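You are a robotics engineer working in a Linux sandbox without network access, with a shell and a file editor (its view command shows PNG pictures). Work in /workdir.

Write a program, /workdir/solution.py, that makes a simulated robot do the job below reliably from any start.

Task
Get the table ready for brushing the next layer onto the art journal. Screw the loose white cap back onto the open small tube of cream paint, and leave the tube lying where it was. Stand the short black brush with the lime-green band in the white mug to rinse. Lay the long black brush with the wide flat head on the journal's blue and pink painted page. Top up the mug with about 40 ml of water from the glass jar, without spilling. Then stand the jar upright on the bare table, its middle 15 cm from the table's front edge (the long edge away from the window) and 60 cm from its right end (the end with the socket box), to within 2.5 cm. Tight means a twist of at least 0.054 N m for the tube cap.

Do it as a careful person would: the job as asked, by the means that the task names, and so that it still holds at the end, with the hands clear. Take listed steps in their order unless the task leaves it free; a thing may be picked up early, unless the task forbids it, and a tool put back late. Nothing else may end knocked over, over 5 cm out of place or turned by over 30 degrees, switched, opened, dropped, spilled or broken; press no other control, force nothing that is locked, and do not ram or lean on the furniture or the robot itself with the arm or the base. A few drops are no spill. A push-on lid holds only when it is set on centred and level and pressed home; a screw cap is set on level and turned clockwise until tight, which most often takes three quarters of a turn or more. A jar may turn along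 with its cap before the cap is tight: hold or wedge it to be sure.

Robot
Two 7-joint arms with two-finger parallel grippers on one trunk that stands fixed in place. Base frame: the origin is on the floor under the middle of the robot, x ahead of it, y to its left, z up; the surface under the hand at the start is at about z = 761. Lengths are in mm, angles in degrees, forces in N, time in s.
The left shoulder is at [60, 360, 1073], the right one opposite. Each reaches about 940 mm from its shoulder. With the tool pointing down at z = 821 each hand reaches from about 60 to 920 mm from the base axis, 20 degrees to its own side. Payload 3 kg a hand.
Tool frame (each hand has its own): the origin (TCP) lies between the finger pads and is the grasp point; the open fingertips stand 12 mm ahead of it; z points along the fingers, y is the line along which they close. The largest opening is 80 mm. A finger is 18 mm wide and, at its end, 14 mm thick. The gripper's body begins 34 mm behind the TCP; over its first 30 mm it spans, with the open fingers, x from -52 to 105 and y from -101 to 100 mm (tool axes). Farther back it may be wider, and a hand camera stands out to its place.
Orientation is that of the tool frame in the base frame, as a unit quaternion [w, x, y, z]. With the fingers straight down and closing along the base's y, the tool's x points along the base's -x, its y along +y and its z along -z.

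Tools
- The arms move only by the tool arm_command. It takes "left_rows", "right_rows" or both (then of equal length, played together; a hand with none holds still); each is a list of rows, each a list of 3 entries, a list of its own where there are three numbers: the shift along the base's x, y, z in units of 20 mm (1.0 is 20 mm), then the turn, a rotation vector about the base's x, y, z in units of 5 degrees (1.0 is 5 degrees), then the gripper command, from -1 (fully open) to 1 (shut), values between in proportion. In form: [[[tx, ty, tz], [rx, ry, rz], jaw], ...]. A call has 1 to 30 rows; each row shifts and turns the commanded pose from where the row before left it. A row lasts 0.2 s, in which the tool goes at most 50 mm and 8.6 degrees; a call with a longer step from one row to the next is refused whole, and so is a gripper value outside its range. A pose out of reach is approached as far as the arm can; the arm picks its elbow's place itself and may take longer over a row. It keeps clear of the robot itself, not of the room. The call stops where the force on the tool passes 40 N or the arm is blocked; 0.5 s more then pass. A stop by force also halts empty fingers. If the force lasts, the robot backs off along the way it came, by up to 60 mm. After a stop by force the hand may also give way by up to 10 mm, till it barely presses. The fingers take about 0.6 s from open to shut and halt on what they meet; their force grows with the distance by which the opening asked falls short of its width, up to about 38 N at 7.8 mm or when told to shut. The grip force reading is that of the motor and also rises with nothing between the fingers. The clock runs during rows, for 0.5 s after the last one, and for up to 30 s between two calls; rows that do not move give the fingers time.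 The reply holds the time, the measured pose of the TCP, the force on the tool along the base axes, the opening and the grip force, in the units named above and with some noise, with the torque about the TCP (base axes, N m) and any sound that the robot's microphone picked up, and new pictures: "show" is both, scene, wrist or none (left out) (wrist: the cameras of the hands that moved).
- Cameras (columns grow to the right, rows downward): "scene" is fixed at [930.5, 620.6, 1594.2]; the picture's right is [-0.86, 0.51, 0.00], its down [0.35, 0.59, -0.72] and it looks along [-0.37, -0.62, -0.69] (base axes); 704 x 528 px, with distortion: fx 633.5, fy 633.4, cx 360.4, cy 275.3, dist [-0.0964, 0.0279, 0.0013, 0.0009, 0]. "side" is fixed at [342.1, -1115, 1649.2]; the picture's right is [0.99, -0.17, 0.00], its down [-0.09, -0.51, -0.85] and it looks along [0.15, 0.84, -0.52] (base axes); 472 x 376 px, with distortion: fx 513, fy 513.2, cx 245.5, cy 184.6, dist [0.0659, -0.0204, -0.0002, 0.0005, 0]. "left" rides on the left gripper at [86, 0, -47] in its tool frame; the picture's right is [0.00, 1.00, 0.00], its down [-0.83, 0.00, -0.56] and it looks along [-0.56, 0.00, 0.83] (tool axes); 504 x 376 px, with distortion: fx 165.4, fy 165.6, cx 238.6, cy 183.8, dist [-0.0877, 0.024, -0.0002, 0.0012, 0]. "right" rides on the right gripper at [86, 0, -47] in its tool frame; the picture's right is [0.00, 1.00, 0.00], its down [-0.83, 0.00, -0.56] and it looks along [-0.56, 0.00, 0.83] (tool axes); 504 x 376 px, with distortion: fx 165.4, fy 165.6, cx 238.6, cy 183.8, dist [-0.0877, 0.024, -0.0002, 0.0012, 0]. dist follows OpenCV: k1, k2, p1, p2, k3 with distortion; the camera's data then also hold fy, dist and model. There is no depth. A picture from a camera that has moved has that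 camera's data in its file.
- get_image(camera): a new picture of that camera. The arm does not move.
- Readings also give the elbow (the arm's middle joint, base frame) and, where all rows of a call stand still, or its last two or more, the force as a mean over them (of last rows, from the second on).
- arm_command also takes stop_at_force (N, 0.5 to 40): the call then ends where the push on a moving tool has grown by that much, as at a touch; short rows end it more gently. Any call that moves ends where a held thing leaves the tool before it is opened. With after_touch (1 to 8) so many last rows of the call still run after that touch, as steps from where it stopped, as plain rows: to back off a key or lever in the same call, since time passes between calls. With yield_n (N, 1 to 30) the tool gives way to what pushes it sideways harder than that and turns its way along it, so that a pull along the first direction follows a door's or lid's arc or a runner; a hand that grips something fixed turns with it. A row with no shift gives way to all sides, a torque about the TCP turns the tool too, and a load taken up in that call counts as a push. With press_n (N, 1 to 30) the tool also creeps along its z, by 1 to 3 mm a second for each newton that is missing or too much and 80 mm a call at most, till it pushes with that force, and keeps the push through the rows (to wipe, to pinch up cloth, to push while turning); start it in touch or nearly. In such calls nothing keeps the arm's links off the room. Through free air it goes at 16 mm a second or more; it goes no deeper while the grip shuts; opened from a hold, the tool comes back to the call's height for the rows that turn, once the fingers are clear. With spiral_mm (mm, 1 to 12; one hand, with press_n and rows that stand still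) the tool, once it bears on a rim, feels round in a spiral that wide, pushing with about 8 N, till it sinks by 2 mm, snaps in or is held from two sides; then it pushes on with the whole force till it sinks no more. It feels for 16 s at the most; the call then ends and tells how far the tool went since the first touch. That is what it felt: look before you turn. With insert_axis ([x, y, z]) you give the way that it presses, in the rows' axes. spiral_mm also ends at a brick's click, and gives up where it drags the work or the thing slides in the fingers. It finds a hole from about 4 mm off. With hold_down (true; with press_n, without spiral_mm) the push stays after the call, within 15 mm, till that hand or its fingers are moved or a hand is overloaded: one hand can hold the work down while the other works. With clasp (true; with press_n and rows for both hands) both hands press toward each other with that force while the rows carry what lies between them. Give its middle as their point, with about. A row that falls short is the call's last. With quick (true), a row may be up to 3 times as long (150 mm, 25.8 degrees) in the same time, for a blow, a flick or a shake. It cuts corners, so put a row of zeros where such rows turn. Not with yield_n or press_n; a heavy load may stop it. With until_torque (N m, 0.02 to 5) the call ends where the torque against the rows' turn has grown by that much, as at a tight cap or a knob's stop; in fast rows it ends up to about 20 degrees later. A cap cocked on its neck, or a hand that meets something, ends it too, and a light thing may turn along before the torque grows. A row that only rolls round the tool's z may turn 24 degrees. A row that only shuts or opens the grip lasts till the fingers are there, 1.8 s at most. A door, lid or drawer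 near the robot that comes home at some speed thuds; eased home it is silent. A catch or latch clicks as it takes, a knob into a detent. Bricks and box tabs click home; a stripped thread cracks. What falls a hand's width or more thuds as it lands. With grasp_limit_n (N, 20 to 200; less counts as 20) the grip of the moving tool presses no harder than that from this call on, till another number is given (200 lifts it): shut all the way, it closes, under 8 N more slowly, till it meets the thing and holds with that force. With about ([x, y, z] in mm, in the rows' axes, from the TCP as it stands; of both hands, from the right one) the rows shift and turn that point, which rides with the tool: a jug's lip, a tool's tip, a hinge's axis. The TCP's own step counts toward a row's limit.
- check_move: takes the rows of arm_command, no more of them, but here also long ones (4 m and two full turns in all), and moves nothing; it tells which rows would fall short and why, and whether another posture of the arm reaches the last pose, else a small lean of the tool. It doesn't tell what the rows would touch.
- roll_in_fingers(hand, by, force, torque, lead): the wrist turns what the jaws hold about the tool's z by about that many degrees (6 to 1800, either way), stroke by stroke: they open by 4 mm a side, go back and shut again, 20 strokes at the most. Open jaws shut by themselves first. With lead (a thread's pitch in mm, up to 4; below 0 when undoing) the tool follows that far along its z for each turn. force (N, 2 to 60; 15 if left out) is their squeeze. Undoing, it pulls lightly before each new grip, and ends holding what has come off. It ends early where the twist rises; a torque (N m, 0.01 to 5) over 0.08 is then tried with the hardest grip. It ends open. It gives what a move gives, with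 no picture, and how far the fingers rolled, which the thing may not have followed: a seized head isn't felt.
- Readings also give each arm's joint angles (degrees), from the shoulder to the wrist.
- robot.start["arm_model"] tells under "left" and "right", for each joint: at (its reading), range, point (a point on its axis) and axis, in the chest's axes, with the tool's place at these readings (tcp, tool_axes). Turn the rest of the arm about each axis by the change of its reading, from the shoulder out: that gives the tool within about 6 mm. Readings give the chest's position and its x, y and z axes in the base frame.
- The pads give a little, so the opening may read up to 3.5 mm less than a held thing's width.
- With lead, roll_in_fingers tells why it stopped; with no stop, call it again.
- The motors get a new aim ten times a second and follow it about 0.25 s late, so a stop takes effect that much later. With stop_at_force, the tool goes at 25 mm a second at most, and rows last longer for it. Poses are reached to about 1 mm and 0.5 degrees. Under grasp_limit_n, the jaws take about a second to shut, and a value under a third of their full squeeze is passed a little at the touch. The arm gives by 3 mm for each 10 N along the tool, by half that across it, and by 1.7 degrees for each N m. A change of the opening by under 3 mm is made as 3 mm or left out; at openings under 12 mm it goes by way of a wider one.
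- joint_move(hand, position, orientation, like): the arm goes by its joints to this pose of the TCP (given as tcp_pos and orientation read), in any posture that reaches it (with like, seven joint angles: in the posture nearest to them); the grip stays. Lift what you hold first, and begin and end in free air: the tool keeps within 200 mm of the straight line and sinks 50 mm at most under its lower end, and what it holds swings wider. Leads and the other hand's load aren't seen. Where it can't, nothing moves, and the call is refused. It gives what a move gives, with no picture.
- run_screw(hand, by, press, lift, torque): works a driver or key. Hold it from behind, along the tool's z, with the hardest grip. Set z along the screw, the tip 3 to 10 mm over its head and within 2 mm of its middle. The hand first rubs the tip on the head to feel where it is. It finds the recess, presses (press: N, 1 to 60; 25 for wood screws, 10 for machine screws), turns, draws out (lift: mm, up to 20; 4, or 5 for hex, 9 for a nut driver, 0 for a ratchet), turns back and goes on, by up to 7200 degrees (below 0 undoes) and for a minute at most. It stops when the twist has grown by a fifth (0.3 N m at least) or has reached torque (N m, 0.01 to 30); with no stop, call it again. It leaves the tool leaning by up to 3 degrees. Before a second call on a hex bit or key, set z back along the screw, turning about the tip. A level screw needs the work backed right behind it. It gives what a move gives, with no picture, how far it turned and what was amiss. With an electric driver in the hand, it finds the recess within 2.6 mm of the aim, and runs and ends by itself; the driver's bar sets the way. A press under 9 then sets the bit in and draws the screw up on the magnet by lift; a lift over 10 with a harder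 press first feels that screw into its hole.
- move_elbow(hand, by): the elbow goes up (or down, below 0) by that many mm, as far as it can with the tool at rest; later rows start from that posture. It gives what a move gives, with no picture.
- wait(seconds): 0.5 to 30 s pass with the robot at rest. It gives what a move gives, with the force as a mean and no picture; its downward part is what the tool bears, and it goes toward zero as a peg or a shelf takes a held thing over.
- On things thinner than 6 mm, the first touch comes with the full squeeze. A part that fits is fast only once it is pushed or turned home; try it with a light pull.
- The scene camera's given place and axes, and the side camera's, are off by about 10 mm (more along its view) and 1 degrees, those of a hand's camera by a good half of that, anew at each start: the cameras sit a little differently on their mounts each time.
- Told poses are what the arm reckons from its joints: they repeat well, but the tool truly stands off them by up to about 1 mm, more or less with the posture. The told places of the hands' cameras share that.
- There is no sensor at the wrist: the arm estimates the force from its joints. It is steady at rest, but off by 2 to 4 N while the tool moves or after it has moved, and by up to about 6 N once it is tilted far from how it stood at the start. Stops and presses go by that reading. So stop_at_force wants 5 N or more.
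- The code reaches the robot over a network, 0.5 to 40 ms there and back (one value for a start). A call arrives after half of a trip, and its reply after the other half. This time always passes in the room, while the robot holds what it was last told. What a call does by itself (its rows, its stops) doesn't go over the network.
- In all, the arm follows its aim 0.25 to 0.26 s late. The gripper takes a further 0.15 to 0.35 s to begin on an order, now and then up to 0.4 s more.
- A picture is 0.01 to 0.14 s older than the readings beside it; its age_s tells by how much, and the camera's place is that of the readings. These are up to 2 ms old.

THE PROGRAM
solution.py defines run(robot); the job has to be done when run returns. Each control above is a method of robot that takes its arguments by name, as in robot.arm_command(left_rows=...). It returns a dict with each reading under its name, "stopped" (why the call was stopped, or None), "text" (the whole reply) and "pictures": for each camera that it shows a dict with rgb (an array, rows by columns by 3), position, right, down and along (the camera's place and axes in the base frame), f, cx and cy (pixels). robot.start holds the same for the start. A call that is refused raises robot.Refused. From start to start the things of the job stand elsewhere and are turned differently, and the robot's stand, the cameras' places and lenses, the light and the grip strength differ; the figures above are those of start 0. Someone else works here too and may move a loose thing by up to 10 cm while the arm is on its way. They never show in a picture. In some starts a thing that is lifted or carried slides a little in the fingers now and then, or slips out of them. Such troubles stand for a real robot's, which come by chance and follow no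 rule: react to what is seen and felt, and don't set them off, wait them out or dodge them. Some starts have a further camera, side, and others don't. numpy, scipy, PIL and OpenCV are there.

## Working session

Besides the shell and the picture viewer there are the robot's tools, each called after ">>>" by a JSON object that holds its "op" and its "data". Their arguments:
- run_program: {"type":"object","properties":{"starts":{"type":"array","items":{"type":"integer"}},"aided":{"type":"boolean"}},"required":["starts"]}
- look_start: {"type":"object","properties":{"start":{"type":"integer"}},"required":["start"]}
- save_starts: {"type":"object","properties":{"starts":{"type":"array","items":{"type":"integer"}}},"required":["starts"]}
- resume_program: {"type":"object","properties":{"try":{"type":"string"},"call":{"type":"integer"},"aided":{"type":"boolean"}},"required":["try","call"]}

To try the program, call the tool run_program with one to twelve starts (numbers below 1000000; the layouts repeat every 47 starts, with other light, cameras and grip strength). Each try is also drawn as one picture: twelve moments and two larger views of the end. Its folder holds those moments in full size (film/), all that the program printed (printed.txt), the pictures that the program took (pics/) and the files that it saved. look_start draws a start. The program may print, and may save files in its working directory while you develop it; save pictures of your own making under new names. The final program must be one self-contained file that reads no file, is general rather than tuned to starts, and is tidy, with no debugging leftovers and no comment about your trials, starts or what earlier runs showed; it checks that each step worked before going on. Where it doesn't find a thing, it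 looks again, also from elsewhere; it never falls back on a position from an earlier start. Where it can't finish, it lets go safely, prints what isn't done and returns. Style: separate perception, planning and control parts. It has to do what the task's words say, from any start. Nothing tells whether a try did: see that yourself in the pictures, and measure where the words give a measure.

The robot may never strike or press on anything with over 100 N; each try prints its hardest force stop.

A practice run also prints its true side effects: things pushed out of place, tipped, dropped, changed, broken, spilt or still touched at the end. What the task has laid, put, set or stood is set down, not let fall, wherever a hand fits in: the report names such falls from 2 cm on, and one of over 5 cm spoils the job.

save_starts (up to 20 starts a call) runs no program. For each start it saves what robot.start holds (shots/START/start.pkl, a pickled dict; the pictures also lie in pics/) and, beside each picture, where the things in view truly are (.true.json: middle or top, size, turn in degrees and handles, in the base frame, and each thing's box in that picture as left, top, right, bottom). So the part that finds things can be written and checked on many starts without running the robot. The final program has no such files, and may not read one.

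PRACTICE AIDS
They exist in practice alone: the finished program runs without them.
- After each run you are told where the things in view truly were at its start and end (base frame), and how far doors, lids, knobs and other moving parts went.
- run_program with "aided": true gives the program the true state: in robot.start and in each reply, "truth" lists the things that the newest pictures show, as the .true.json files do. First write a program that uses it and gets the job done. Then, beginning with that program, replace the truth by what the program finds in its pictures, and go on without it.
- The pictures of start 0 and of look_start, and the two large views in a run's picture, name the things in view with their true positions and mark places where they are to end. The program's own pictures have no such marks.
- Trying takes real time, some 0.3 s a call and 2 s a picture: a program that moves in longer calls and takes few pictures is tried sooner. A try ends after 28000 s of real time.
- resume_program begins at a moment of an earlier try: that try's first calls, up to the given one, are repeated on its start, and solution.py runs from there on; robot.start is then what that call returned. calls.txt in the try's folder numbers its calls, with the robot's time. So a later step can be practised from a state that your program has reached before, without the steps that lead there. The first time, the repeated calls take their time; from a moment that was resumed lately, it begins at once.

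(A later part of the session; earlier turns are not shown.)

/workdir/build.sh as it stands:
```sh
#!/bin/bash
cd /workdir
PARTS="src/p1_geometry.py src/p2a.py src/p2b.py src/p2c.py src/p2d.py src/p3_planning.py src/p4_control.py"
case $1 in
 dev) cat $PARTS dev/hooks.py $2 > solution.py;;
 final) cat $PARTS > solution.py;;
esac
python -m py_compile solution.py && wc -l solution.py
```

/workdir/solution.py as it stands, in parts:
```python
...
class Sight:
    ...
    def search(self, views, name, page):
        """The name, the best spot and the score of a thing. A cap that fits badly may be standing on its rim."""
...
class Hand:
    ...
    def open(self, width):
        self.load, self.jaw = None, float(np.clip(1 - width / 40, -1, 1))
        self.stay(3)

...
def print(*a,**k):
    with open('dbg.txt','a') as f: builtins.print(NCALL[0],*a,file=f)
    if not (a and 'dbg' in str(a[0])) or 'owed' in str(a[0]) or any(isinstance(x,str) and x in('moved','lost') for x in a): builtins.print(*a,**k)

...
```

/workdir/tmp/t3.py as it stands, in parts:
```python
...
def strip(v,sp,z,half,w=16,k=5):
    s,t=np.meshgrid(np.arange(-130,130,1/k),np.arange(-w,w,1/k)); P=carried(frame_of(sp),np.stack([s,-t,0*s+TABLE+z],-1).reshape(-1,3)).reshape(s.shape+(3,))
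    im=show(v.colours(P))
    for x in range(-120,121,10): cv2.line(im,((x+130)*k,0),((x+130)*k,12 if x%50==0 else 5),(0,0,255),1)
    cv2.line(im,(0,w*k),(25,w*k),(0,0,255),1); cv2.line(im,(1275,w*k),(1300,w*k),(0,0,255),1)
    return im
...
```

```bash
cd /workdir && ./build.sh final && python - <<'E'
import ast,re,collections
src=open('solution.py').read(); t=ast.parse(src)
names=collections.Counter(re.findall(r'[A-Za-z_]\w*',src))
defs=[n.name for n in ast.walk(t) if isinstance(n,(ast.FunctionDef,ast.ClassDef))]
consts=[x.id for n in t.body if isinstance(n,ast.Assign) for y in n.targets for x in ast.walk(y) if isinstance(x,ast.Name)]
print('unused',[d for d in defs+consts if names[d]<2])
for f in ast.walk(t):
    if isinstance(f,ast.FunctionDef):
        used={n.id for n in ast.walk(f) if isinstance(n,ast.Name) and isinstance(n.ctx,ast.Load)}
        stored={n.id for n in ast.walk(f) if isinstance(n,ast.Name) and isinstance(n.ctx,ast.Store)}|{a.arg for a in f.args.args}
        u=[x for x in stored-used if not x.startswith('_') and x not in('self','cls')]
        if u: print(f.name,u)
L=src.split('\n'); print(len(L),'long',[(i+1,len(l)) for i,l in enumerate(L) if len(l)>135])
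print([ (i+1,l) for i,l in enumerate(L) if re.search(r'dbg|debug|trial|start \d|run \d|TODO|open\(',l) and 'hand.open' not in l and '.open(' not in l])
print([(i+1,l.strip()) for i,l in enumerate(L) if 'print(' in l])
print(re.findall(r'\n\n\n\n+',src))
E
sed -n 500,690p src/p3_planning.py
```

```text
2445 solution.py
unused []
mug_cues ['eye']
page_cues ['eye']
tube_grip ['scene']
confirm ['hand']
2446 long [(261, 140), (311, 148), (357, 139), (477, 153), (646, 136), (664, 138), (737, 136), (788, 137), (1293, 142), (1329, 142), (1659, 137), (2406, 136)]
[(1909, '    def open(self, width):')]
[(1970, 'print(f"trouble: {mishap}")'), (1985, 'print(f"trouble: {mishap}")'), (2445, 'print("not done: " + "; ".join(undone) if undone else "all done")')]
[]
    blocked = on_page(page, position[:, None] + along[:, None] * brush.along + gaps[:, None] * outward[:, None], 1.0)
    slack = np.where(blocked & (floor == TABLE), gaps, np.inf).min(1) - FINGER_THICKNESS - radius
    squeeze = (opening / 2 - radius - 0.45 * slack).clip(0, opening / 2 - radius + 0.5)
    return pose(position - outward * squeeze[:, None], turn(UP, skew) @ axes), held, outward * (squeeze > 2)[:, None]


def brush_opening(skew):
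    return 22.0 + 0.4 * abs(skew)


def shove_by_turning(relief, grips, held, skew):
    """How far a brush may push something aside as a skewed pinch turns it."""
    rod = carried(grips, rod_points(held))
    travel = np.linalg.norm(rod - grips[:, None, :3, 3], axis=-1) * abs(np.radians(skew))
    return (travel * (relief.grown[1][relief.GRID.cells(rod)] > TABLE + 2 * PAGE_HEIGHT)).max(1)


def misses_near(scene, grips, skew):
    """How often a pinch like each of these has failed."""
    places = np.reshape([place for place, its_skew in scene.missed_pinches if its_skew == skew], (-1, 3))
    return (np.linalg.norm(grips[:, None, :3, 3] - places, axis=-1) < 22).sum(1)


def brush_grip_options(arm, scene, relief, name, from_tip, cost_of, skew):
    shape = np.stack(combinations(from_tip, [0.0, -12, 12, -22, 22, -30, 30, -37, 37, -44, 44], [0.0, 180],
                                  np.array([0.0, -1.3, 1.3]) * BRUSH_RADIUS[name], [skew]), -1)
    grips, held, _ = brush_grip(scene, name, shape)
    riding_up = (np.abs(shape[:, 1]) > 15) * ((np.abs(shape[:, 1]) + abs(skew) - 60).clip(0) / 15) ** 2
    cost = cost_of(shape[:, 0]) + (shape[:, 1] / 25) ** 2 + np.abs(shape[:, 3]) / 4 + (skew / 20) ** 2 + riding_up
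    misses = misses_near(scene, grips, skew)
    cost += shove_by_turning(relief, grips, held, skew) / 8 + 6 * misses
    by_corners = (shape[:, 1] != 0) & (shape[:, 0] > BRUSH_LENGTH[name] - 45)
    return Options(arm, descent(arm, grips, shifted(grips, UP * 40)), cost, brush_opening(skew), "final",
                   notes={"held": held, "shape": shape, "skew": shape[:, 4], "misses": misses, "by corners": by_corners})


def rod_points(ends):
    return ends[..., :1, :] + np.linspace(0, 1, 24)[:, None] * (ends[..., 1:, :] - ends[..., :1, :])


def brush_hull(name, held):
    """Points round a held brush, in the tool frame."""
    return (rod_points(held)[:, None] + points_at(0, [-2.6, 2.6], [-1.6, 1.6]) * BRUSH_RADIUS[name]).reshape(-1, 3)


def laying_routes(arm, scene, name, held, middles, yaws, cost):
    """Ways to lay a held brush level with its middle at one of the given points, the best first."""
    along = unit(held[0] - held[1])
    across = unit(np.array([0.0, 1, 0]) - along * along[1])
    normal = np.cross(along, across)
    sign = -np.sign(normal[2])
    axes = turn(UP, yaws) @ np.stack([along, across * sign, normal * sign])
    finals = pose(middles + UP * BRUSH_RADIUS[name] - axes @ held.mean(0), axes)
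    lowest = carried(finals, finger_points(10))[..., 2].min(1)
    finals = shifted(finals, UP * (middles[:, 2] + 0.8 - lowest).clip(0)[:, None])
    options = Options(arm, descent(arm, finals, shifted(finals, UP * 40)), cost, 24, "final",
                      np.tile(rod_points(held), (len(cost), 1, 1)), ("entry", "above", "near", "final"),
                      {"middle": middles, "yaw": yaws})
    return sorted(feasible_routes(options, Relief(scene, [name])), key=cost_with_load)


def laid_spot(route):
    return Spot(*route.notes["middle"][:2], route.notes["yaw"])


def aside_routes(arm, scene, name, held):
    """Ways to lay a brush on the bare table near the robot, where it is easy to take again."""
    yaw, x, y = combinations([0.0, 30, -30, 60, -60, 90, -90], [40.0, 0], [0.0, 60, -60, -120])
    middles = scene.jar_goal.point(TABLE) + np.stack([x, y, 0 * x], -1)
    footprints = middles[:, None] + np.linspace(-125, 125, 14)[:, None] * heading(yaw)[:, None]
    cost = np.where(Relief(scene, [name]).is_free(footprints), np.abs(yaw) / 90 + np.abs(y) / 100, np.inf)
    return laying_routes(arm, scene, name, held, middles, yaw, cost)


def plan_laying_aside(arm, scene, name, held):
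    return next(iter(aside_routes(arm, scene, name, held)), None)


def plan_regrip(arms, side, scene, held, azimuth_costs):
    """Lays the short brush aside, if possible where it can then be taken well for standing it in the mug."""
    routes, tried = aside_routes(arms[side], scene, "short brush", held), []
    for route in routes:
        if laid_spot(route) not in tried and len(tried) < 20:
            tried.append(laid_spot(route))
            grip = plan_short_brush_grip(arms, replace(scene, things=scene.things | {"short brush": tried[-1]}), azimuth_costs)
            if grip and grip.cost < 10 and not grip.notes["misses"]:
                return route
    return next(iter(routes), None)


def plan_laying_on_page(arm, scene, held):
    page = scene.things["page"]
    slant, flip, aside = combinations([27.0, -27, 15, -15, 0], [0.0, 180], [0.0, -15, 15])
    middles = page.point(TABLE + PAGE_HEIGHT) + aside[:, None] * heading(page.yaw + 90)
    cost = (27 - np.abs(slant)) / 20 + np.abs(aside) / 10
    return next(iter(laying_routes(arm, scene, "long brush", held, middles, page.yaw + slant + flip, cost)), None)


def plan_head_touch(arms, scene):
    """Lowers the shut fingers onto the ferrule of the laid long brush, which settles its head flat."""
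    brush, relief = scene.things["long brush"], Relief(scene, ["long brush"])
    swerve, pitch, roll = combinations(np.arange(0.0, 360, 45), [0.0, 10, 20, 32], [0.0, 180])
    axes = tool_axes(brush.yaw + swerve, pitch, roll)
    tips = np.array([[x, 0, FINGER_TIP] for x in (-FINGER_HALF_WIDTH, FINGER_HALF_WIDTH)]) @ np.swapaxes(axes, 1, 2)
    contact = np.where(pitch[:, None] > 0, tips[np.arange(len(tips)), tips[..., 2].argmin(1)], tips.mean(1))
    finals = pose(brush.point(TABLE + PAGE_HEIGHT + 4, BRUSH_LENGTH["long brush"] / 2 - 25) - contact, axes)
    cost = pitch / 15 * (1 + 2 * (swerve % 180 > 0))
    return cheapest(feasible_routes(Options(arm, descent(arm, finals, shifted(finals, UP * 26)), cost, 0, "final"), relief)
                    for arm in arms.values())


def leaning_brush(scene, azimuth, lean):
    """The tip and the end of the short brush in the mug, with its tip near the wall that it leans away from."""
    foot = scene.things["mug"].point(TABLE + MUG_FLOOR + 3) - heading(azimuth) * (MUG_BORE - 13)
    axis = heading(azimuth) * np.sin(np.radians(lean))[..., None] + UP * np.cos(np.radians(lean))[..., None]
    return np.stack([foot, foot + axis * BRUSH_LENGTH["short brush"]], -2)


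def standing_options(arm, scene, held, azimuth_costs):
    """Ways to stand the held short brush in the mug; azimuth_costs rates the sides that it may lean to."""
    index, lean, spin = combinations(np.arange(len(azimuth_costs)), [31.0, 24, 17, 11], np.arange(0.0, 360, 15))
    azimuth = index * 360.0 / len(azimuth_costs)
    ends = leaning_brush(scene, azimuth, lean)
    down, along = unit(ends[:, 0] - ends[:, 1]), unit(held[0] - held[1])
    across = unit(np.array([0.0, 1, 0]) - along * along[1])
    level = np.einsum("nij,nj->ni", turn(down, spin), heading(azimuth + 90))
    axes = np.stack([down, level, np.cross(down, level)], -1) @ np.stack([along, across, np.cross(along, across)])
    finals = pose(ends[:, 0] - axes @ held[0], axes)
    centred = scene.things["mug"].point(TABLE + MUG_HEIGHT + 20) - ends[:, 0]
    near, clear = shifted(finals, centred), shifted(finals, -32 * axes[..., 2])
    inward = axes[..., 1] * np.sign(((arm.shoulder - ends[:, 1]) * axes[..., 1]).sum(1, keepdims=True))
    poses = {"entry": overhead(arm, near, TABLE + TRAVEL_HEIGHT + 30), "near": near, "final": finals,
             "clear": clear, "away": shifted(clear, UP * 90), "aside": shifted(clear, UP * 100 + inward * [80, 80, 0])}
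    cost = azimuth_costs[index] + (31 - lean) / 10 + np.where(axes[:, 2, 2] > -0.1, np.inf, 1.5 * (1 + axes[:, 2, 2]))
    return Options(arm, poses, cost, 30, "final", np.tile(rod_points(held), (len(cost), 1, 1)), ("entry", "near"),
                   {"ends": ends, "azimuth": azimuth, "lean": lean})


def plan_standing(arm, scene, held, azimuth_costs, relief=None):
    relief = relief or Relief(scene, ["short brush"])
    return cheapest([feasible_routes(standing_options(arm, scene, held, azimuth_costs), relief)])


def plan_brush_grip(arms, scene, name, from_tip, cost_of, sequel, skews=(0.0,)):
    """The cheapest pinch of a brush, given a planner for what is then done with it."""
    relief = Relief(scene, [name])
    routes = [route for arm in arms.values() for skew in skews
              for route in feasible_routes(brush_grip_options(arm, scene, relief, name, from_tip, cost_of, skew), relief, size=250)]
    return with_sequel([replace(route, cost=cost_with_load(route)) for route in routes],
                       lambda route: (route.side, *route.notes["shape"]),
                       lambda route: sequel(arms[route.side], route.notes["held"]))


def plan_short_brush_grip(arms, scene, azimuth_costs):
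    """Takes the short brush near the end of its handle, so that it can be stood in the mug."""
    relief = Relief(scene, ["short brush"])
    return plan_brush_grip(arms, scene, "short brush", [152.0, 140, 162], lambda reach: abs(reach - 152) / 15,
                           lambda arm, held: plan_standing(arm, scene, held, azimuth_costs, relief))


def plan_any_brush_grip(arms, scene, name):
    """Takes an awkwardly placed brush wherever the fingers fit, to lay it aside."""
    return plan_brush_grip(arms, scene, name, [90.0, 70, 50, 30, 110, 130, 150], lambda reach: ((reach - 90) / 40) ** 2,
                           lambda arm, held: plan_laying_aside(arm, scene, name, held), (0, 20, -20, 35, -35, 48, -48, 60, -60))


def plan_raking(arms, scene, name):
    """Draws a brush that lies across the limit of reach nearer, with one of the spread fingers set down behind it."""
    brush, relief, opening = scene.things[name], Relief(scene, [name]), 80.0
    side, slant, pitch, along, distance = combinations([90.0, -90], [4.0, -4, 30, -30], [15.0, 22, 30, 37],
                                                       [0.0, 15, -15, 30, -30, 45, -45], [75.0, 50, 30])
    outward, axes = heading(brush.yaw + side), tool_axes(brush.yaw + side + slant, pitch, 180)
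    heels = points_at(-FINGER_HALF_WIDTH, [-opening / 2, opening / 2], FINGER_TIP) @ np.swapaxes(axes, 1, 2)
    far_heel = heels[np.arange(len(heels)), np.einsum("nki,ni->nk", heels, outward).argmax(1)]
    finals = pose(brush.point(TABLE + 0.8, along) + outward * 10 - far_heel, axes)
    drawn = shifted(finals, -outward * distance[:, None])
    rod = rod_points(brush.point(TABLE + BRUSH_RADIUS[name], np.array([0.5, -0.5]) * BRUSH_LENGTH[name]))
    cost = (pitch / 25) ** 2 + np.abs(along) / 30 + np.abs(slant) / 30 + (75 - distance) / 20

    def options(arm):
        poses = descent(arm, finals, shifted(finals, UP * 40)) | {"drawn": drawn, "lifted": shifted(drawn, UP * 110)}
        nearer = ((finals[:, :3, 3] - arm.shoulder) * outward).sum(1) > 0
        return Options(arm, poses, np.where(nearer, cost, np.inf), opening, "final",
                       carried(np.linalg.inv(finals), rod), ("final", "drawn"))

    return cheapest(feasible_routes(options(arm), relief, size=100) for arm in arms.values())


def plan_long_brush_grip(arms, scene):
    return plan_brush_grip(arms, scene, "long brush", [110.0, 85, 135, 60, 160, 185], lambda reach: ((reach - 110) / 35) ** 2,
                           lambda arm, held: plan_laying_on_page(arm, scene, held), (0, 20, -20, 35, -35))
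```

```bash
cd /workdir && ls && wc -l solution.py src/* && awk 'length>130 {print FILENAME": "FNR": "length}' solution.py | head -40; python -m pyflakes solution.py 2>/dev/null | head
```

```text
__pycache__
build.sh
dev
pics
runs
shots
solution.py
src
start0
tmp
  2445 solution.py
   192 src/p1_geometry.py
   159 src/p2a.py
   284 src/p2b.py
    96 src/p2c.py
   168 src/p2d.py
   868 src/p3_planning.py
   678 src/p4_control.py
  4890 total
solution.py: 256: 135
solution.py: 261: 140
solution.py: 311: 148
solution.py: 357: 139
solution.py: 419: 133
solution.py: 477: 153
solution.py: 502: 133
solution.py: 554: 131
solution.py: 556: 132
solution.py: 646: 136
solution.py: 664: 138
solution.py: 737: 136
solution.py: 749: 132
solution.py: 788: 137
solution.py: 1207: 131
solution.py: 1279: 134
solution.py: 1281: 132
solution.py: 1291: 134
solution.py: 1293: 142
solution.py: 1329: 142
solution.py: 1546: 132
solution.py: 1659: 137
solution.py: 1677: 133
solution.py: 2296: 132
solution.py: 2391: 131
solution.py: 2406: 136
```

```bash
cd /workdir && sed -n 1,420p solution.py
```

```text
"""Gets the table ready for the next layer of the art journal.

The file has four parts: shared geometry, perception (pictures to measurements), planning
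(measurements to tool routes) and control (routes to robot calls, with a check after each step).
Lengths are in mm, angles in degrees, volumes in ml; poses are 4x4 matrices in the base frame.
"""
import copy
import itertools
from dataclasses import dataclass, field, replace

import cv2
import numpy as np
from scipy import ndimage
from scipy.optimize import brentq, least_squares
from scipy.spatial import cKDTree
from scipy.spatial.transform import Rotation

# ======================================================================================
# The job, the things and shared geometry
# ======================================================================================

POUR_ML = 40.0
JAR_FROM_FRONT, JAR_FROM_RIGHT = 150.0, 600.0
CAP_TORQUE, CAP_LEAD = 0.1, 3.0
TABLE = 761.0

CAP_RADIUS, CAP_HEIGHT = 18.0, 19.0
TUBE_LENGTH, TUBE_RADIUS, TUBE_SLOPE = 132.0, 17.5, 7.5
MUG_RADIUS, MUG_BORE, MUG_HEIGHT, MUG_FLOOR, MUG_HANDLE = 43.0, 39.0, 97.0, 7.0, 76.0
JAR_RADIUS, JAR_NECK, JAR_HEIGHT = 35.5, 31.5, 128.0
JAR_RINGS = ((29.3, 126.6, 1.5), (31.6, 118.8, 1.2), (31.1, 113.7, 1.4))
WATER_RADIUS = 32.9
JAR_BORE = ((4.0, 33.0), (94.0, 33.0), (111.0, 28.0), (128.0, 28.0))
PAGE_LENGTH, PAGE_WIDTH, PAGE_HEIGHT = 210.0, 148.0, 10.0
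BRUSH_LENGTH = {"short brush": 174.0, "long brush": 230.0}
BRUSH_RADIUS = {"short brush": 3.5, "long brush": 5.0}

THINGS = ("page", "mug", "jar", "tube", "cap", "long brush", "short brush")
SIDES = ("left", "right")
UP = np.array([0.0, 0.0, 1.0])
JAR_LIP = np.array([JAR_BORE[-1][1], 0.0, JAR_HEIGHT])
TOOL_DOWN = np.diag([-1.0, 1.0, -1.0])
CAMERA_ON_TOOL = np.array([86.0, 0.0, -47.0])


@dataclass(frozen=True)
class Spot:
    """Where a thing is on the table. The yaw points to its neck, bristles or handle."""
    x: float
    y: float
    yaw: float = 0.0

    @property
    def along(self):
        return heading(self.yaw)

    def point(self, z, ahead=0.0):
        return np.array([self.x, self.y, 0.0]) + np.multiply.outer(z, UP) + np.multiply.outer(ahead, self.along)

    def distance(self, other):
        return float(np.hypot(self.x - other.x, self.y - other.y))

    def differs(self, other, reach=10.0, angle=15.0):
        return self.distance(other) > reach or abs(wrap(self.yaw - other.yaw)) > angle


@dataclass
class Scene:
    """All that is known of the table."""
    things: dict = field(default_factory=dict)
    clutter: np.ndarray = None
    capped: bool = False
    cap_upturned: bool = False
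    standing_brush: np.ndarray = None
    jar_goal: Spot = None
    missed_pinches: list = field(default_factory=list)


def unit(v):
    v = np.asarray(v, float)
    return v / np.maximum(np.linalg.norm(v, axis=-1, keepdims=True), 1e-9)


def wrap(degrees):
    return (degrees + 180.0) % 360.0 - 180.0


def heading(yaw):
    a = np.radians(yaw)
    return np.stack([np.cos(a), np.sin(a), np.zeros_like(a)], -1)


def yaw_of(v):
    return np.degrees(np.arctan2(v[..., 1], v[..., 0]))


def rotation(vector):
    """Rotation matrices from rotation vectors in degrees."""
    vector = np.asarray(vector, float)
    return Rotation.from_rotvec(np.radians(vector).reshape(-1, 3)).as_matrix().reshape(vector.shape + (3,))


def rotation_vector(matrix):
    return np.degrees(Rotation.from_matrix(matrix.reshape(-1, 3, 3)).as_rotvec()).reshape(matrix.shape[:-1])


def turn(axis, degrees):
    return rotation(np.asarray(axis, float) * np.asarray(degrees, float)[..., None])


def tool_axes(yaw=0.0, pitch=0.0, roll=0.0):
    """Fingers down, then leant towards the yaw by the pitch. At roll 0 the camera trails."""
    return turn(UP, yaw) @ turn([0, -1, 0], pitch) @ TOOL_DOWN @ turn(UP, roll)


def pose(position, axes):
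    position = np.asarray(position, float)
    result = np.zeros(np.broadcast_shapes(position.shape[:-1], axes.shape[:-2]) + (4, 4))
    result[..., :3, :3], result[..., :3, 3], result[..., 3, 3] = axes, position, 1.0
    return result


def shifted(poses, offset):
    return pose(poses[..., :3, 3] + offset, poses[..., :3, :3])


def carried(poses, points):
    """Points given in the frame of the poses, in the base frame."""
    return points @ np.swapaxes(poses[..., :3, :3], -1, -2) + poses[..., None, :3, 3]


def difference(a, b):
    """The shift and the rotation vector that lead from pose a to pose b."""
    return b[..., :3, 3] - a[..., :3, 3], rotation_vector(b[..., :3, :3] @ np.swapaxes(a[..., :3, :3], -1, -2))


def between(a, b, share):
    shift, spin = difference(a, b)
    return pose(a[..., :3, 3] + shift * share, rotation(spin * share) @ a[..., :3, :3])


def frame_of(spot):
    return pose(spot.point(0.0), turn(UP, spot.yaw))


def displacement(name, planned, found):
    """The move that takes a thing from its planned to its found spot; the turn of a round thing does not matter."""
    if name in ("cap", "mug", "jar"):
        found = replace(found, yaw=planned.yaw)
    return frame_of(found) @ np.linalg.inv(frame_of(planned))


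def on_page(page, points, margin=0.0):
    local = (points[..., :2] - [page.x, page.y]) @ turn(UP, page.yaw)[:2, :2]
    return (np.abs(local) < [PAGE_LENGTH / 2 + margin, PAGE_WIDTH / 2 + margin]).all(-1)


def combinations(*choices):
    """One array for each list of choices; together they run through every combination."""
    return [grid.ravel() for grid in np.meshgrid(*map(np.asarray, choices), indexing="ij")]


def ring(radius, z, count=24):
    return heading(np.linspace(0, 360, count, endpoint=False)) * radius + UP * z


class Grid:
    """A square lattice over the table; rows run along x and columns along y."""

    def __init__(self, x0, x1, y0, y1, step):
        self.origin, self.step = np.array([x0, y0], float), step
        self.shape = (int((x1 - x0) / step) + 1, int((y1 - y0) / step) + 1)

    @classmethod
    def around(cls, spot, reach, step):
        return cls(spot.x - reach, spot.x + reach, spot.y - reach, spot.y + reach, step)

    def points(self, z):
        xy = np.moveaxis(np.indices(self.shape), 0, -1) * self.step + self.origin
        return np.dstack([xy, np.full(self.shape, float(z))])

    def place(self, row, column):
        return np.stack([row, column], -1) * self.step + self.origin

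    def cells(self, points):
        index = np.rint((points[..., :2] - self.origin) / self.step).astype(np.int32)
        return index[..., 0].clip(0, self.shape[0] - 1), index[..., 1].clip(0, self.shape[1] - 1)


CLUTTER_GRID = Grid(160, 1120, -720, 720, 4.0)


# ======================================================================================
# Perception
# ======================================================================================

WOOD_TINT, MUG_TINT = np.log([[1.22, 1.0, 0.72], [1.07, 1.0, 0.98]])


@dataclass
class Camera:
    """What is learnt about a hand's camera: its shift and turn on the mount, and its colour cast."""
    mount: np.ndarray = field(default_factory=lambda: np.zeros(6))
    cast: np.ndarray = field(default_factory=lambda: np.zeros(3, np.float32))


class View:
    """A picture from a hand's camera, as logarithms of brightness, with the geometry to read it at 3D points."""

    def __init__(self, camera, picture, tool, opening):
        self.camera, self.tool, self.opening = camera, tool, opening
        self.matrix = np.array([[picture["f"], 0, picture["cx"]], [0, picture["fy"], picture["cy"]], [0, 0, 1.0]])
        self.distortion = np.array(picture["dist"], float)
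        axes = np.transpose([picture["right"], picture["down"], picture["along"]])
        self.told = pose(picture["position"], Rotation.from_matrix(axes).as_matrix())
        self.raw = np.log(picture["rgb"].astype(np.float32) + 12)
        self.adjust()

    def place(self, mount):
        self.pose = self.told @ pose(mount[:3], rotation(mount[3:]))
        self.centre = self.pose[:3, 3]

    def adjust(self):
        """Applies what is known of the camera, and blanks out the gripper."""
        self.place(self.camera.mount)
        self.image = np.dstack([self.raw - self.camera.cast, np.zeros(self.raw.shape[:2], np.float32)]).astype(np.float32)
        self.image[:2] = self.image[-2:] = self.image[:, :2] = self.image[:, -2:] = np.nan
        for side in (-1, 1):
            pad, link = ([(x, side * (self.opening / 2 + y), z) for x in (-11, 11) for y, z in outline]
                         for outline in (((-1, 13), (15, 13), (-1, -12), (19, -12)), ((2, -10), (19, -10), (10, -36), (42, -36))))
            self.blank(carried(self.tool, np.array(pad)))
            self.blank(carried(self.tool, np.array(link)))
        self.image[int(self.project(carried(self.tool, np.array([[14.0, 0, -33]])))[0, 1]) - 8:] = np.nan

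    def outline_mask(self, points, margin=0):
        mask = np.zeros(self.raw.shape[:2], np.uint8)
        pixels = self.project(points).reshape(-1, 2)
        pixels = pixels[np.isfinite(pixels[:, 0])]
        if len(pixels) > 2:
            hull = cv2.convexHull(np.rint(pixels).astype(np.int32))
            cv2.fillConvexPoly(mask, hull, 1)
            cv2.polylines(mask, [hull], True, 1, 2 * margin + 1)
        return mask > 0

    def blank(self, points, margin=4):
        self.image[self.outline_mask(points, margin)] = np.nan

    def project(self, points):
        """Pixels of points in the base frame; not a number for points behind the camera or far aside."""
        local = (points - self.centre) @ self.pose[:3, :3]
        depth = np.where(local[..., 2] > 0.35 * np.hypot(local[..., 0], local[..., 1]), local[..., 2], np.nan)
        x, y = local[..., 0] / depth, local[..., 1] / depth
        k1, k2, p1, p2, k3 = self.distortion
        r2 = x * x + y * y
        radial = 1 + r2 * (k1 + r2 * (k2 + r2 * k3))
        bent = np.stack([x * radial + 2 * p1 * x * y + p2 * (r2 + 2 * x * x), y * radial + p1 * (r2 + 2 * y * y) + 2 * p2 * x * y], -1)
        return bent * self.matrix.diagonal()[:2] + self.matrix[:2, 2]

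    def bearings(self, pixels):
        """Directions of the pixels in the camera's own frame."""
        flat = cv2.undistortPointsIter(np.asarray(pixels, float).reshape(-1, 1, 2), self.matrix, self.distortion, None, None, (3, 40, 1e-9))
        return np.hstack([flat[:, 0], np.ones((len(flat), 1))])

    def on_plane(self, bearings, z):
        rays = bearings @ self.pose[:3, :3].T
        return self.centre + rays * ((z - self.centre[2]) / rays[:, 2])[:, None]

    def colours(self, points):
        """The picture's colours at the points; not a number where they are hidden or out of view."""
        pixels = np.nan_to_num(self.project(points), nan=-9.0).astype(np.float32).reshape(-1, 2)
        padded = np.resize(pixels, (len(pixels) // 1000 + 1, 1000, 2))
        values = cv2.remap(self.image, padded, None, cv2.INTER_LINEAR, borderValue=(np.nan,) * 4)
        return values.reshape(-1, 4)[:len(pixels), :3].reshape(points.shape)

    def sharpness(self, points):
        """Pixels for each mm of a level surface at the points, in the worse direction."""
        offset = self.centre - points
        return self.matrix[0, 0] * offset[..., 2] / (offset ** 2).sum(-1)


def blurred(image, sigma):
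    """Gaussian blur that leaves out what is not a number."""
    known = np.isfinite(image)
    total, weight = (cv2.GaussianBlur(part.astype(np.float32), (0, 0), sigma) for part in (np.where(known, image, 0), known))
    return np.where(known, total / np.maximum(weight, 1e-6), np.nan)


def texture(view, points):
    colours = view.colours(points)
    colours[view.sharpness(points) < 0.17] = np.nan
    return blurred(colours, 0.7) - blurred(colours, 5)


def peak_offset(before, peak, after):
    return (before - after) / (2 * (before - 2 * peak + after) - 1e-9)


def matched_patches(first, second, reach, half=9):
    """Cells of one top view, and where the same patches lie in another."""
    usable = cv2.erode((np.isfinite(first[..., 0]) & np.isfinite(second[..., 0])).astype(np.uint8), np.ones((2 * half + 5,) * 2),
                       borderValue=0)
    wide = half + reach
    first, second = np.nan_to_num(first), np.pad(np.nan_to_num(second), ((wide, wide), (wide, wide), (0, 0)))
    corners = cv2.goodFeaturesToTrack(first[..., 1].copy(), 90, 0.003, 12, mask=usable, blockSize=7) if usable.any() else None
    pairs = []
    for column, row in [] if corners is None else corners[:, 0].astype(int):
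        fit = cv2.matchTemplate(second[row:row + 2 * wide + 1, column:column + 2 * wide + 1],
                                first[row - half:row + half + 1, column - half:column + half + 1], cv2.TM_CCOEFF_NORMED)
        i, j = np.unravel_index(fit.argmax(), fit.shape)
        if fit[i, j] > 0.75 and 0 < i < 2 * reach and 0 < j < 2 * reach:
            pairs.append((row, column, row + i - reach + peak_offset(*fit[i - 1:i + 2, j]), column + j - reach + peak_offset(*fit[i, j - 1:j + 2])))
    return np.array(pairs).reshape(-1, 4)


def calibrate(views):
    """Finds how the cameras sit on their mounts, such that all views show the same table."""
    cameras = list({id(view.camera): view.camera for view in views}.values())
    slots = [6 * [id(camera) for camera in cameras].index(id(view.camera)) for view in views]
    grid = Grid(200, 1060, -700, 640, 1.6)
    state = np.concatenate([camera.mount for camera in cameras])
    doubt = np.array([6.0, 6, 6, 0.6, 0.6, 0.6] * len(cameras))

    def misfit(state):
        for view, slot in zip(views, slots):
            view.place(state[slot:slot + 6])
        gaps = [(a.on_plane(at_a, TABLE) - b.on_plane(at_b, TABLE))[:, :2].ravel() / grid.step for a, b, at_a, at_b in matches]
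        return np.concatenate(gaps + [state / doubt])

    for reach, tolerance in ((17, 1.0), (5, 0.4)):
        tops, matches = [texture(view, grid.points(TABLE)) for view in views], []
        for (a, top_a), (b, top_b) in itertools.combinations(zip(views, tops), 2):
            pairs = matched_patches(top_a, top_b, reach)
            if len(pairs) > 4:
                matches.append([a, b] + [view.bearings(view.project(np.c_[grid.place(*cells.T), np.full(len(cells), TABLE)]))
                                         for view, cells in ((a, pairs[:, :2]), (b, pairs[:, 2:]))])
        state = least_squares(misfit, state, loss="cauchy", f_scale=tolerance).x
        misfit(state)
    for view, slot in zip(views, slots):
        view.camera.mount = state[slot:slot + 6]
        view.adjust()


def balance_colours(views):
    """Sets each camera's colour cast so that the commonest colour near the robot, the wood, looks the same in all."""
    points = Grid(280, 460, -500, 500, 5.0).points(TABLE).reshape(-1, 3)
    for camera in {id(view.camera): view.camera for view in views}.values():
        colours = np.vstack([view.colours(points) for view in views if view.camera is camera])
        tints = colours[np.isfinite(colours[:, 0])] - colours[np.isfinite(colours[:, 0]), 1:2]
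        camera.cast = (camera.cast + np.median(tints, 0) - WOOD_TINT).astype(np.float32)
    for view in views:
        view.adjust()


# ---- how the things look. A tone weighs the three colours so that the expected contrast comes to about 1.

DARK, PALE, GLASS, YELLOW = np.array([[-0.45, -0.45, 0], [-1.4, 0, 2.8], [-3.0, 0, 5], [1.0, 3, -4]])
GREEN, LIME, PINK, BLUE, VIOLET, TAN = np.array([[-6.0, 6, 0], [-0.5, 2, -1.5], [2.0, -4, 2], [-2.5, 0, 2.5], [0, -4, 4.0], [-3.0, 8, -5]])
X_AXIS, Y_AXIS = np.eye(3)[:2]


@dataclass
class Cue:
    """Pairs of points in a thing's frame. The first of each pair shows more of the tone than the second."""
    more: np.ndarray
    less: np.ndarray
    tone: np.ndarray
    weight: float = 1.0


def points_at(x, y, z):
    return np.stack(combinations(*map(np.atleast_1d, (x, y, z))), -1).astype(float)


def border(points, outward, tone, gap, weight=1.0):
    return Cue(points - gap * outward, points + gap * outward, tone, weight)


def flanks(eye, centres, widths, depths, tone, gap, weight=1.0):
    """Both outlines of a rod as the eye sees them; its half width lies along y."""
    outward = unit(np.cross(centres[-1] - centres[0], centres - eye))
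    reach = np.sqrt(widths ** 2 * outward[..., 1] ** 2 + depths ** 2 * (1 - outward[..., 1] ** 2))[..., None]
    more, less = (np.concatenate([centres + outward * offset, centres - outward * offset], -2)
                  for offset in ((reach - gap).clip(0), reach + gap))
    return Cue(more, less, tone, weight)


def drum_outline(eye, radius, height):
    """The outline of an upright cylinder, and the level directions away from it."""
    outward = ring(1, 0, 32)
    facing = ((eye - outward * radius) * outward).sum(-1, keepdims=True) > 0
    return outward * radius + UP * height * ~facing, outward


def cap_cues(eye, gap):
    return [border(*drum_outline(eye, CAP_RADIUS - 0.3, CAP_HEIGHT - 1.5), PALE, gap),
            Cue(ring(9, CAP_HEIGHT), ring(CAP_RADIUS + 12, 6), PALE, 0.5)]


def bore_cues(_eye, _gap):
    """The dark hole of a cap that lies on its top."""
    return [Cue(ring(3, CAP_HEIGHT), ring(13, CAP_HEIGHT), 3 * DARK)]


def tipped_cap_cues(eye, gap):
    """The cap standing on its rim, with its axis along x."""
    middle, lying = UP * CAP_RADIUS, pose([-CAP_HEIGHT / 2, 0, CAP_RADIUS], turn(Y_AXIS, 90))
    mirror = np.where(eye * X_AXIS < 0, -1, 1)
    outline = carried(lying, drum_outline(carried(np.linalg.inv(lying), eye * mirror), CAP_RADIUS - 0.3, CAP_HEIGHT)[0]) * mirror
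    sight = unit(middle - eye)
    return [border(outline, unit(np.cross(sight, np.cross(outline - middle, sight))), PALE, gap),
            Cue(ring(5, 2 * CAP_RADIUS - 2), ring(CAP_RADIUS + 14, CAP_RADIUS), PALE, 0.5)]


def tube_cues(eye, gap):
    along = np.linspace(-61, 46, 14)
    centres = along[:, None] * [1, 0, np.tan(np.radians(TUBE_SLOPE))] + UP * 10.5
    widths, depths = np.interp(along, [-65, 50], [23, TUBE_RADIUS]), np.interp(along, [-53, 0, 50], [1, 11.5, TUBE_RADIUS])
    stripe = points_at([-25, -10, 5, 20], -10, 0) + np.outer([14, 19, 23, 27], UP)
    return [flanks(eye, centres[:7], widths[:7], depths[:7], PALE, gap), flanks(eye, centres[7:], widths[7:], depths[7:], PALE, gap),
            border(points_at(-65, np.linspace(-20, 20, 7), 1.5), -X_AXIS, PALE, gap),
```

```bash
cd /workdir && grep -n "def tube_grip\|tube_grip(\|def confirm\|confirm(\|def mug_cues\|def page_cues" src/*.py; grep -n -A14 "def mug_cues\|def page_cues" src/*.py; grep -n -A22 "def confirm" src/*.py; grep -n -A14 "def tube_grip" src/*.py; awk 'length>140 {print FILENAME": "FNR": "$0}' src/*.py
```

```text
src/p2b.py:98:def mug_cues(eye, gap):
src/p2b.py:124:def page_cues(eye, gap):
src/p3_planning.py:420:def tube_grip(scene, tube):
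src/p3_planning.py:442:def plan_tube_grip(arm, scene):
src/p3_planning.py:446:    grips = np.tile(tube_grip(scene, scene.things["tube"]), (len(x), 1, 1))
src/p3_planning.py:455:    starts, finals = np.tile(start @ np.linalg.inv(held), (2, 1, 1)), np.tile(tube_grip(scene, home), (2, 1, 1))
src/p3_planning.py:465:    finals = (tube_grip(scene, home) @ held)[None]
src/p3_planning.py:474:    grips, relief, routes = tube_grip(scene, scene.things["tube"]) @ held, Relief(scene, ["tube"]), []
src/p4_control.py:319:    def confirm(self, name, hand, expected, reach, views):
src/p4_control.py:339:        if self.tube_home is not None and plan_tube_grip(holder.arm, scene) is None:
src/p4_control.py:343:        _, route = self.fetch("tube", lambda: plan_tube_grip(holder.arm, scene), 30, 46)
src/p4_control.py:438:        self.confirm("tube", hand, self.tube_home, 12, [self.look(hand)])
src/p4_control.py:511:        self.confirm(name, hand, Spot(*laid[:2, 3], yaw_of(laid[:3, 0])), 30, [self.look(hand)])
src/p4_control.py:556:            self.confirm("long brush", hand, scene.things["long brush"], 25, [self.look(hand)])
src/p4_control.py:659:        self.confirm("jar", hand, Spot(*base[:2, 3]), 12, views + [self.look(hand)])
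src/p2b.py:98:def mug_cues(eye, gap):
src/p2b.py-99-    outward = ring(1, 0, 40)
src/p2b.py-100-    return [Cue(ring(MUG_BORE - gap, MUG_HEIGHT, 40), ring(MUG_BORE + min(gap, 2), MUG_HEIGHT, 40), DARK, 2.0),
src/p2b.py-101-            Cue(outward * 26 + UP * MUG_HEIGHT, ring(MUG_BORE + 2, MUG_HEIGHT, 40), DARK)]
src/p2b.py-102-
src/p2b.py-103-
src/p2b.py-104-def glass_ring_cues(eye, gap):
src/p2b.py-105-    """The bright rings of the jar's rim and thread."""
src/p2b.py-106-    cues = []
src/p2b.py-107-    for radius, z, thickness in JAR_RINGS:
src/p2b.py-108-        centres = ring(radius, z, 32)
src/p2b.py-109-        outward = unit(np.cross(np.cross(UP, centres), centres - eye))
src/p2b.py-110-        more, less = (np.concatenate([centres + outward * offset, centres - outward * offset], -2)
src/p2b.py-111-                      for offset in (max(thickness - gap, 0), thickness + gap))
src/p2b.py-112-        cues.append(Cue(more, less, GLASS, 1.5 if z == JAR_RINGS[0][1] else 0.5))
--
src/p2b.py:124:def page_cues(eye, gap):
src/p2b.py-125-    along, top = np.linspace(-95, 95, 20), PAGE_HEIGHT
src/p2b.py-126-    sides, ends = points_at(along, [-PAGE_WIDTH / 2, PAGE_WIDTH / 2], top), points_at([-PAGE_LENGTH / 2, PAGE_LENGTH / 2], np.linspace(-70, 70, 15), top)
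src/p2b.py-127-    return [border(sides, np.sign(sides * Y_AXIS), GLASS * 0.6, gap), border(ends, np.sign(ends * X_AXIS), GLASS * 0.6, gap),
src/p2b.py-128-            Cue(points_at(along, [-64, 64], top), points_at(along, [-6, 6], top), BLUE)]
src/p2b.py-129-
src/p2b.py-130-
src/p2b.py-131-@dataclass
src/p2b.py-132-class Looks:
src/p2b.py-133-    """How a thing is searched for: as a patch of one tone in a top view at some height, then by its cues."""
src/p2b.py-134-    cues: object
src/p2b.py-135-    least_score: float
src/p2b.py-136-    tone: np.ndarray
src/p2b.py-137-    height: float
src/p2b.py-138-    length: float
src/p4_control.py:319:    def confirm(self, name, hand, expected, reach, views):
src/p4_control.py-320-        """Checks that a thing that has been let go is seen where it should be."""
src/p4_control.py-321-        self.scene.things[name] = expected
src/p4_control.py-322-        if not self.sight.follow(name, views) or self.scene.things[name].distance(expected) > reach:
src/p4_control.py-323-            raise Mishap(f"the {name} is not where it was put")
src/p4_control.py-324-
src/p4_control.py-325-    # ---- the cap
src/p4_control.py-326-
src/p4_control.py-327-    def cap_tube(self):
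src/p4_control.py-328-        scene, turner, holder = self.scene, self.hands["right"], self.hands["left"]
src/p4_control.py-329-        if scene.capped:
src/p4_control.py-330-            if scene.things["tube"].differs(self.tube_home, 12, 10):
src/p4_control.py-331-                self.shift_tube_home()
src/p4_control.py-332-            return
src/p4_control.py-333-        if "tipped cap" in scene.things:
src/p4_control.py-334-            self.lay_cap_flat()
src/p4_control.py-335-        if scene.cap_upturned:
src/p4_control.py-336-            self.turn_cap_over(turner, holder)
src/p4_control.py-337-        if "cap" not in scene.things or scene.cap_upturned:
src/p4_control.py-338-            raise Mishap("the cap does not lie with its hole down")
src/p4_control.py-339-        if self.tube_home is not None and plan_tube_grip(holder.arm, scene) is None:
src/p4_control.py-340-            self.shift_tube_home()
src/p4_control.py-341-        _, route = self.fetch("cap", lambda: plan_cap_grip(turner.arm, scene), 30, 38)
src/p3_planning.py:420:def tube_grip(scene, tube):
src/p3_planning.py-421-    return pose(tube.point(TABLE + TUBE_GRIP_HEIGHT, TUBE_GRIP_AHEAD), tool_axes(tube.yaw, TUBE_SLOPE))
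src/p3_planning.py-422-
src/p3_planning.py-423-
src/p3_planning.py-424-def tube_transfer(level, other, round_about):
src/p3_planning.py-425-    """Two poses between a hold of the level tube and another hold of it, and the cost of that way round."""
src/p3_planning.py-426-    yaw = yaw_of(level[:, :3, 1]) - 90
src/p3_planning.py-427-    way = wrap(yaw_of(other[:, :3, 1]) - 90 - yaw)
src/p3_planning.py-428-    way = way - 360 * np.sign(way) * round_about
src/p3_planning.py-429-    pitch = np.degrees(np.arccos((-other[:, 2, 2]).clip(-1, 1)))
src/p3_planning.py-430-    turned, tipped = (pose((level + share * (other - level))[:, :3, 3] * [1, 1, 0] + UP * height[:, None], tool_axes(yaw + share * way, lean))
src/p3_planning.py-431-                      for share, lean, height in ((0.45, TUBE_SLOPE, level[:, 2, 3] + 15), (0.8, pitch / 2, other[:, 2, 3])))
src/p3_planning.py-432-    return turned, tipped, np.where(np.abs(way) < 300, np.abs(way) / 180, np.inf)
src/p3_planning.py-433-
src/p3_planning.py-434-
src/p2a.py: 119:             pairs.append((row, column, row + i - reach + peak_offset(*fit[i - 1:i + 2, j]), column + j - reach + peak_offset(*fit[i, j - 1:j + 2])))
src/p2b.py: 126:     sides, ends = points_at(along, [-PAGE_WIDTH / 2, PAGE_WIDTH / 2], top), points_at([-PAGE_LENGTH / 2, PAGE_LENGTH / 2], np.linspace(-70, 70, 15), top)
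src/p3_planning.py: 394:     return cheapest(feasible_routes(Options(arm, descent(arm, grips, shifted(grips, UP * 50)) | later, (58 - swing) / 8, 56, "final"), relief)
src/p3_planning.py: 430:     turned, tipped = (pose((level + share * (other - level))[:, :3, 3] * [1, 1, 0] + UP * height[:, None], tool_axes(yaw + share * way, lean))
```

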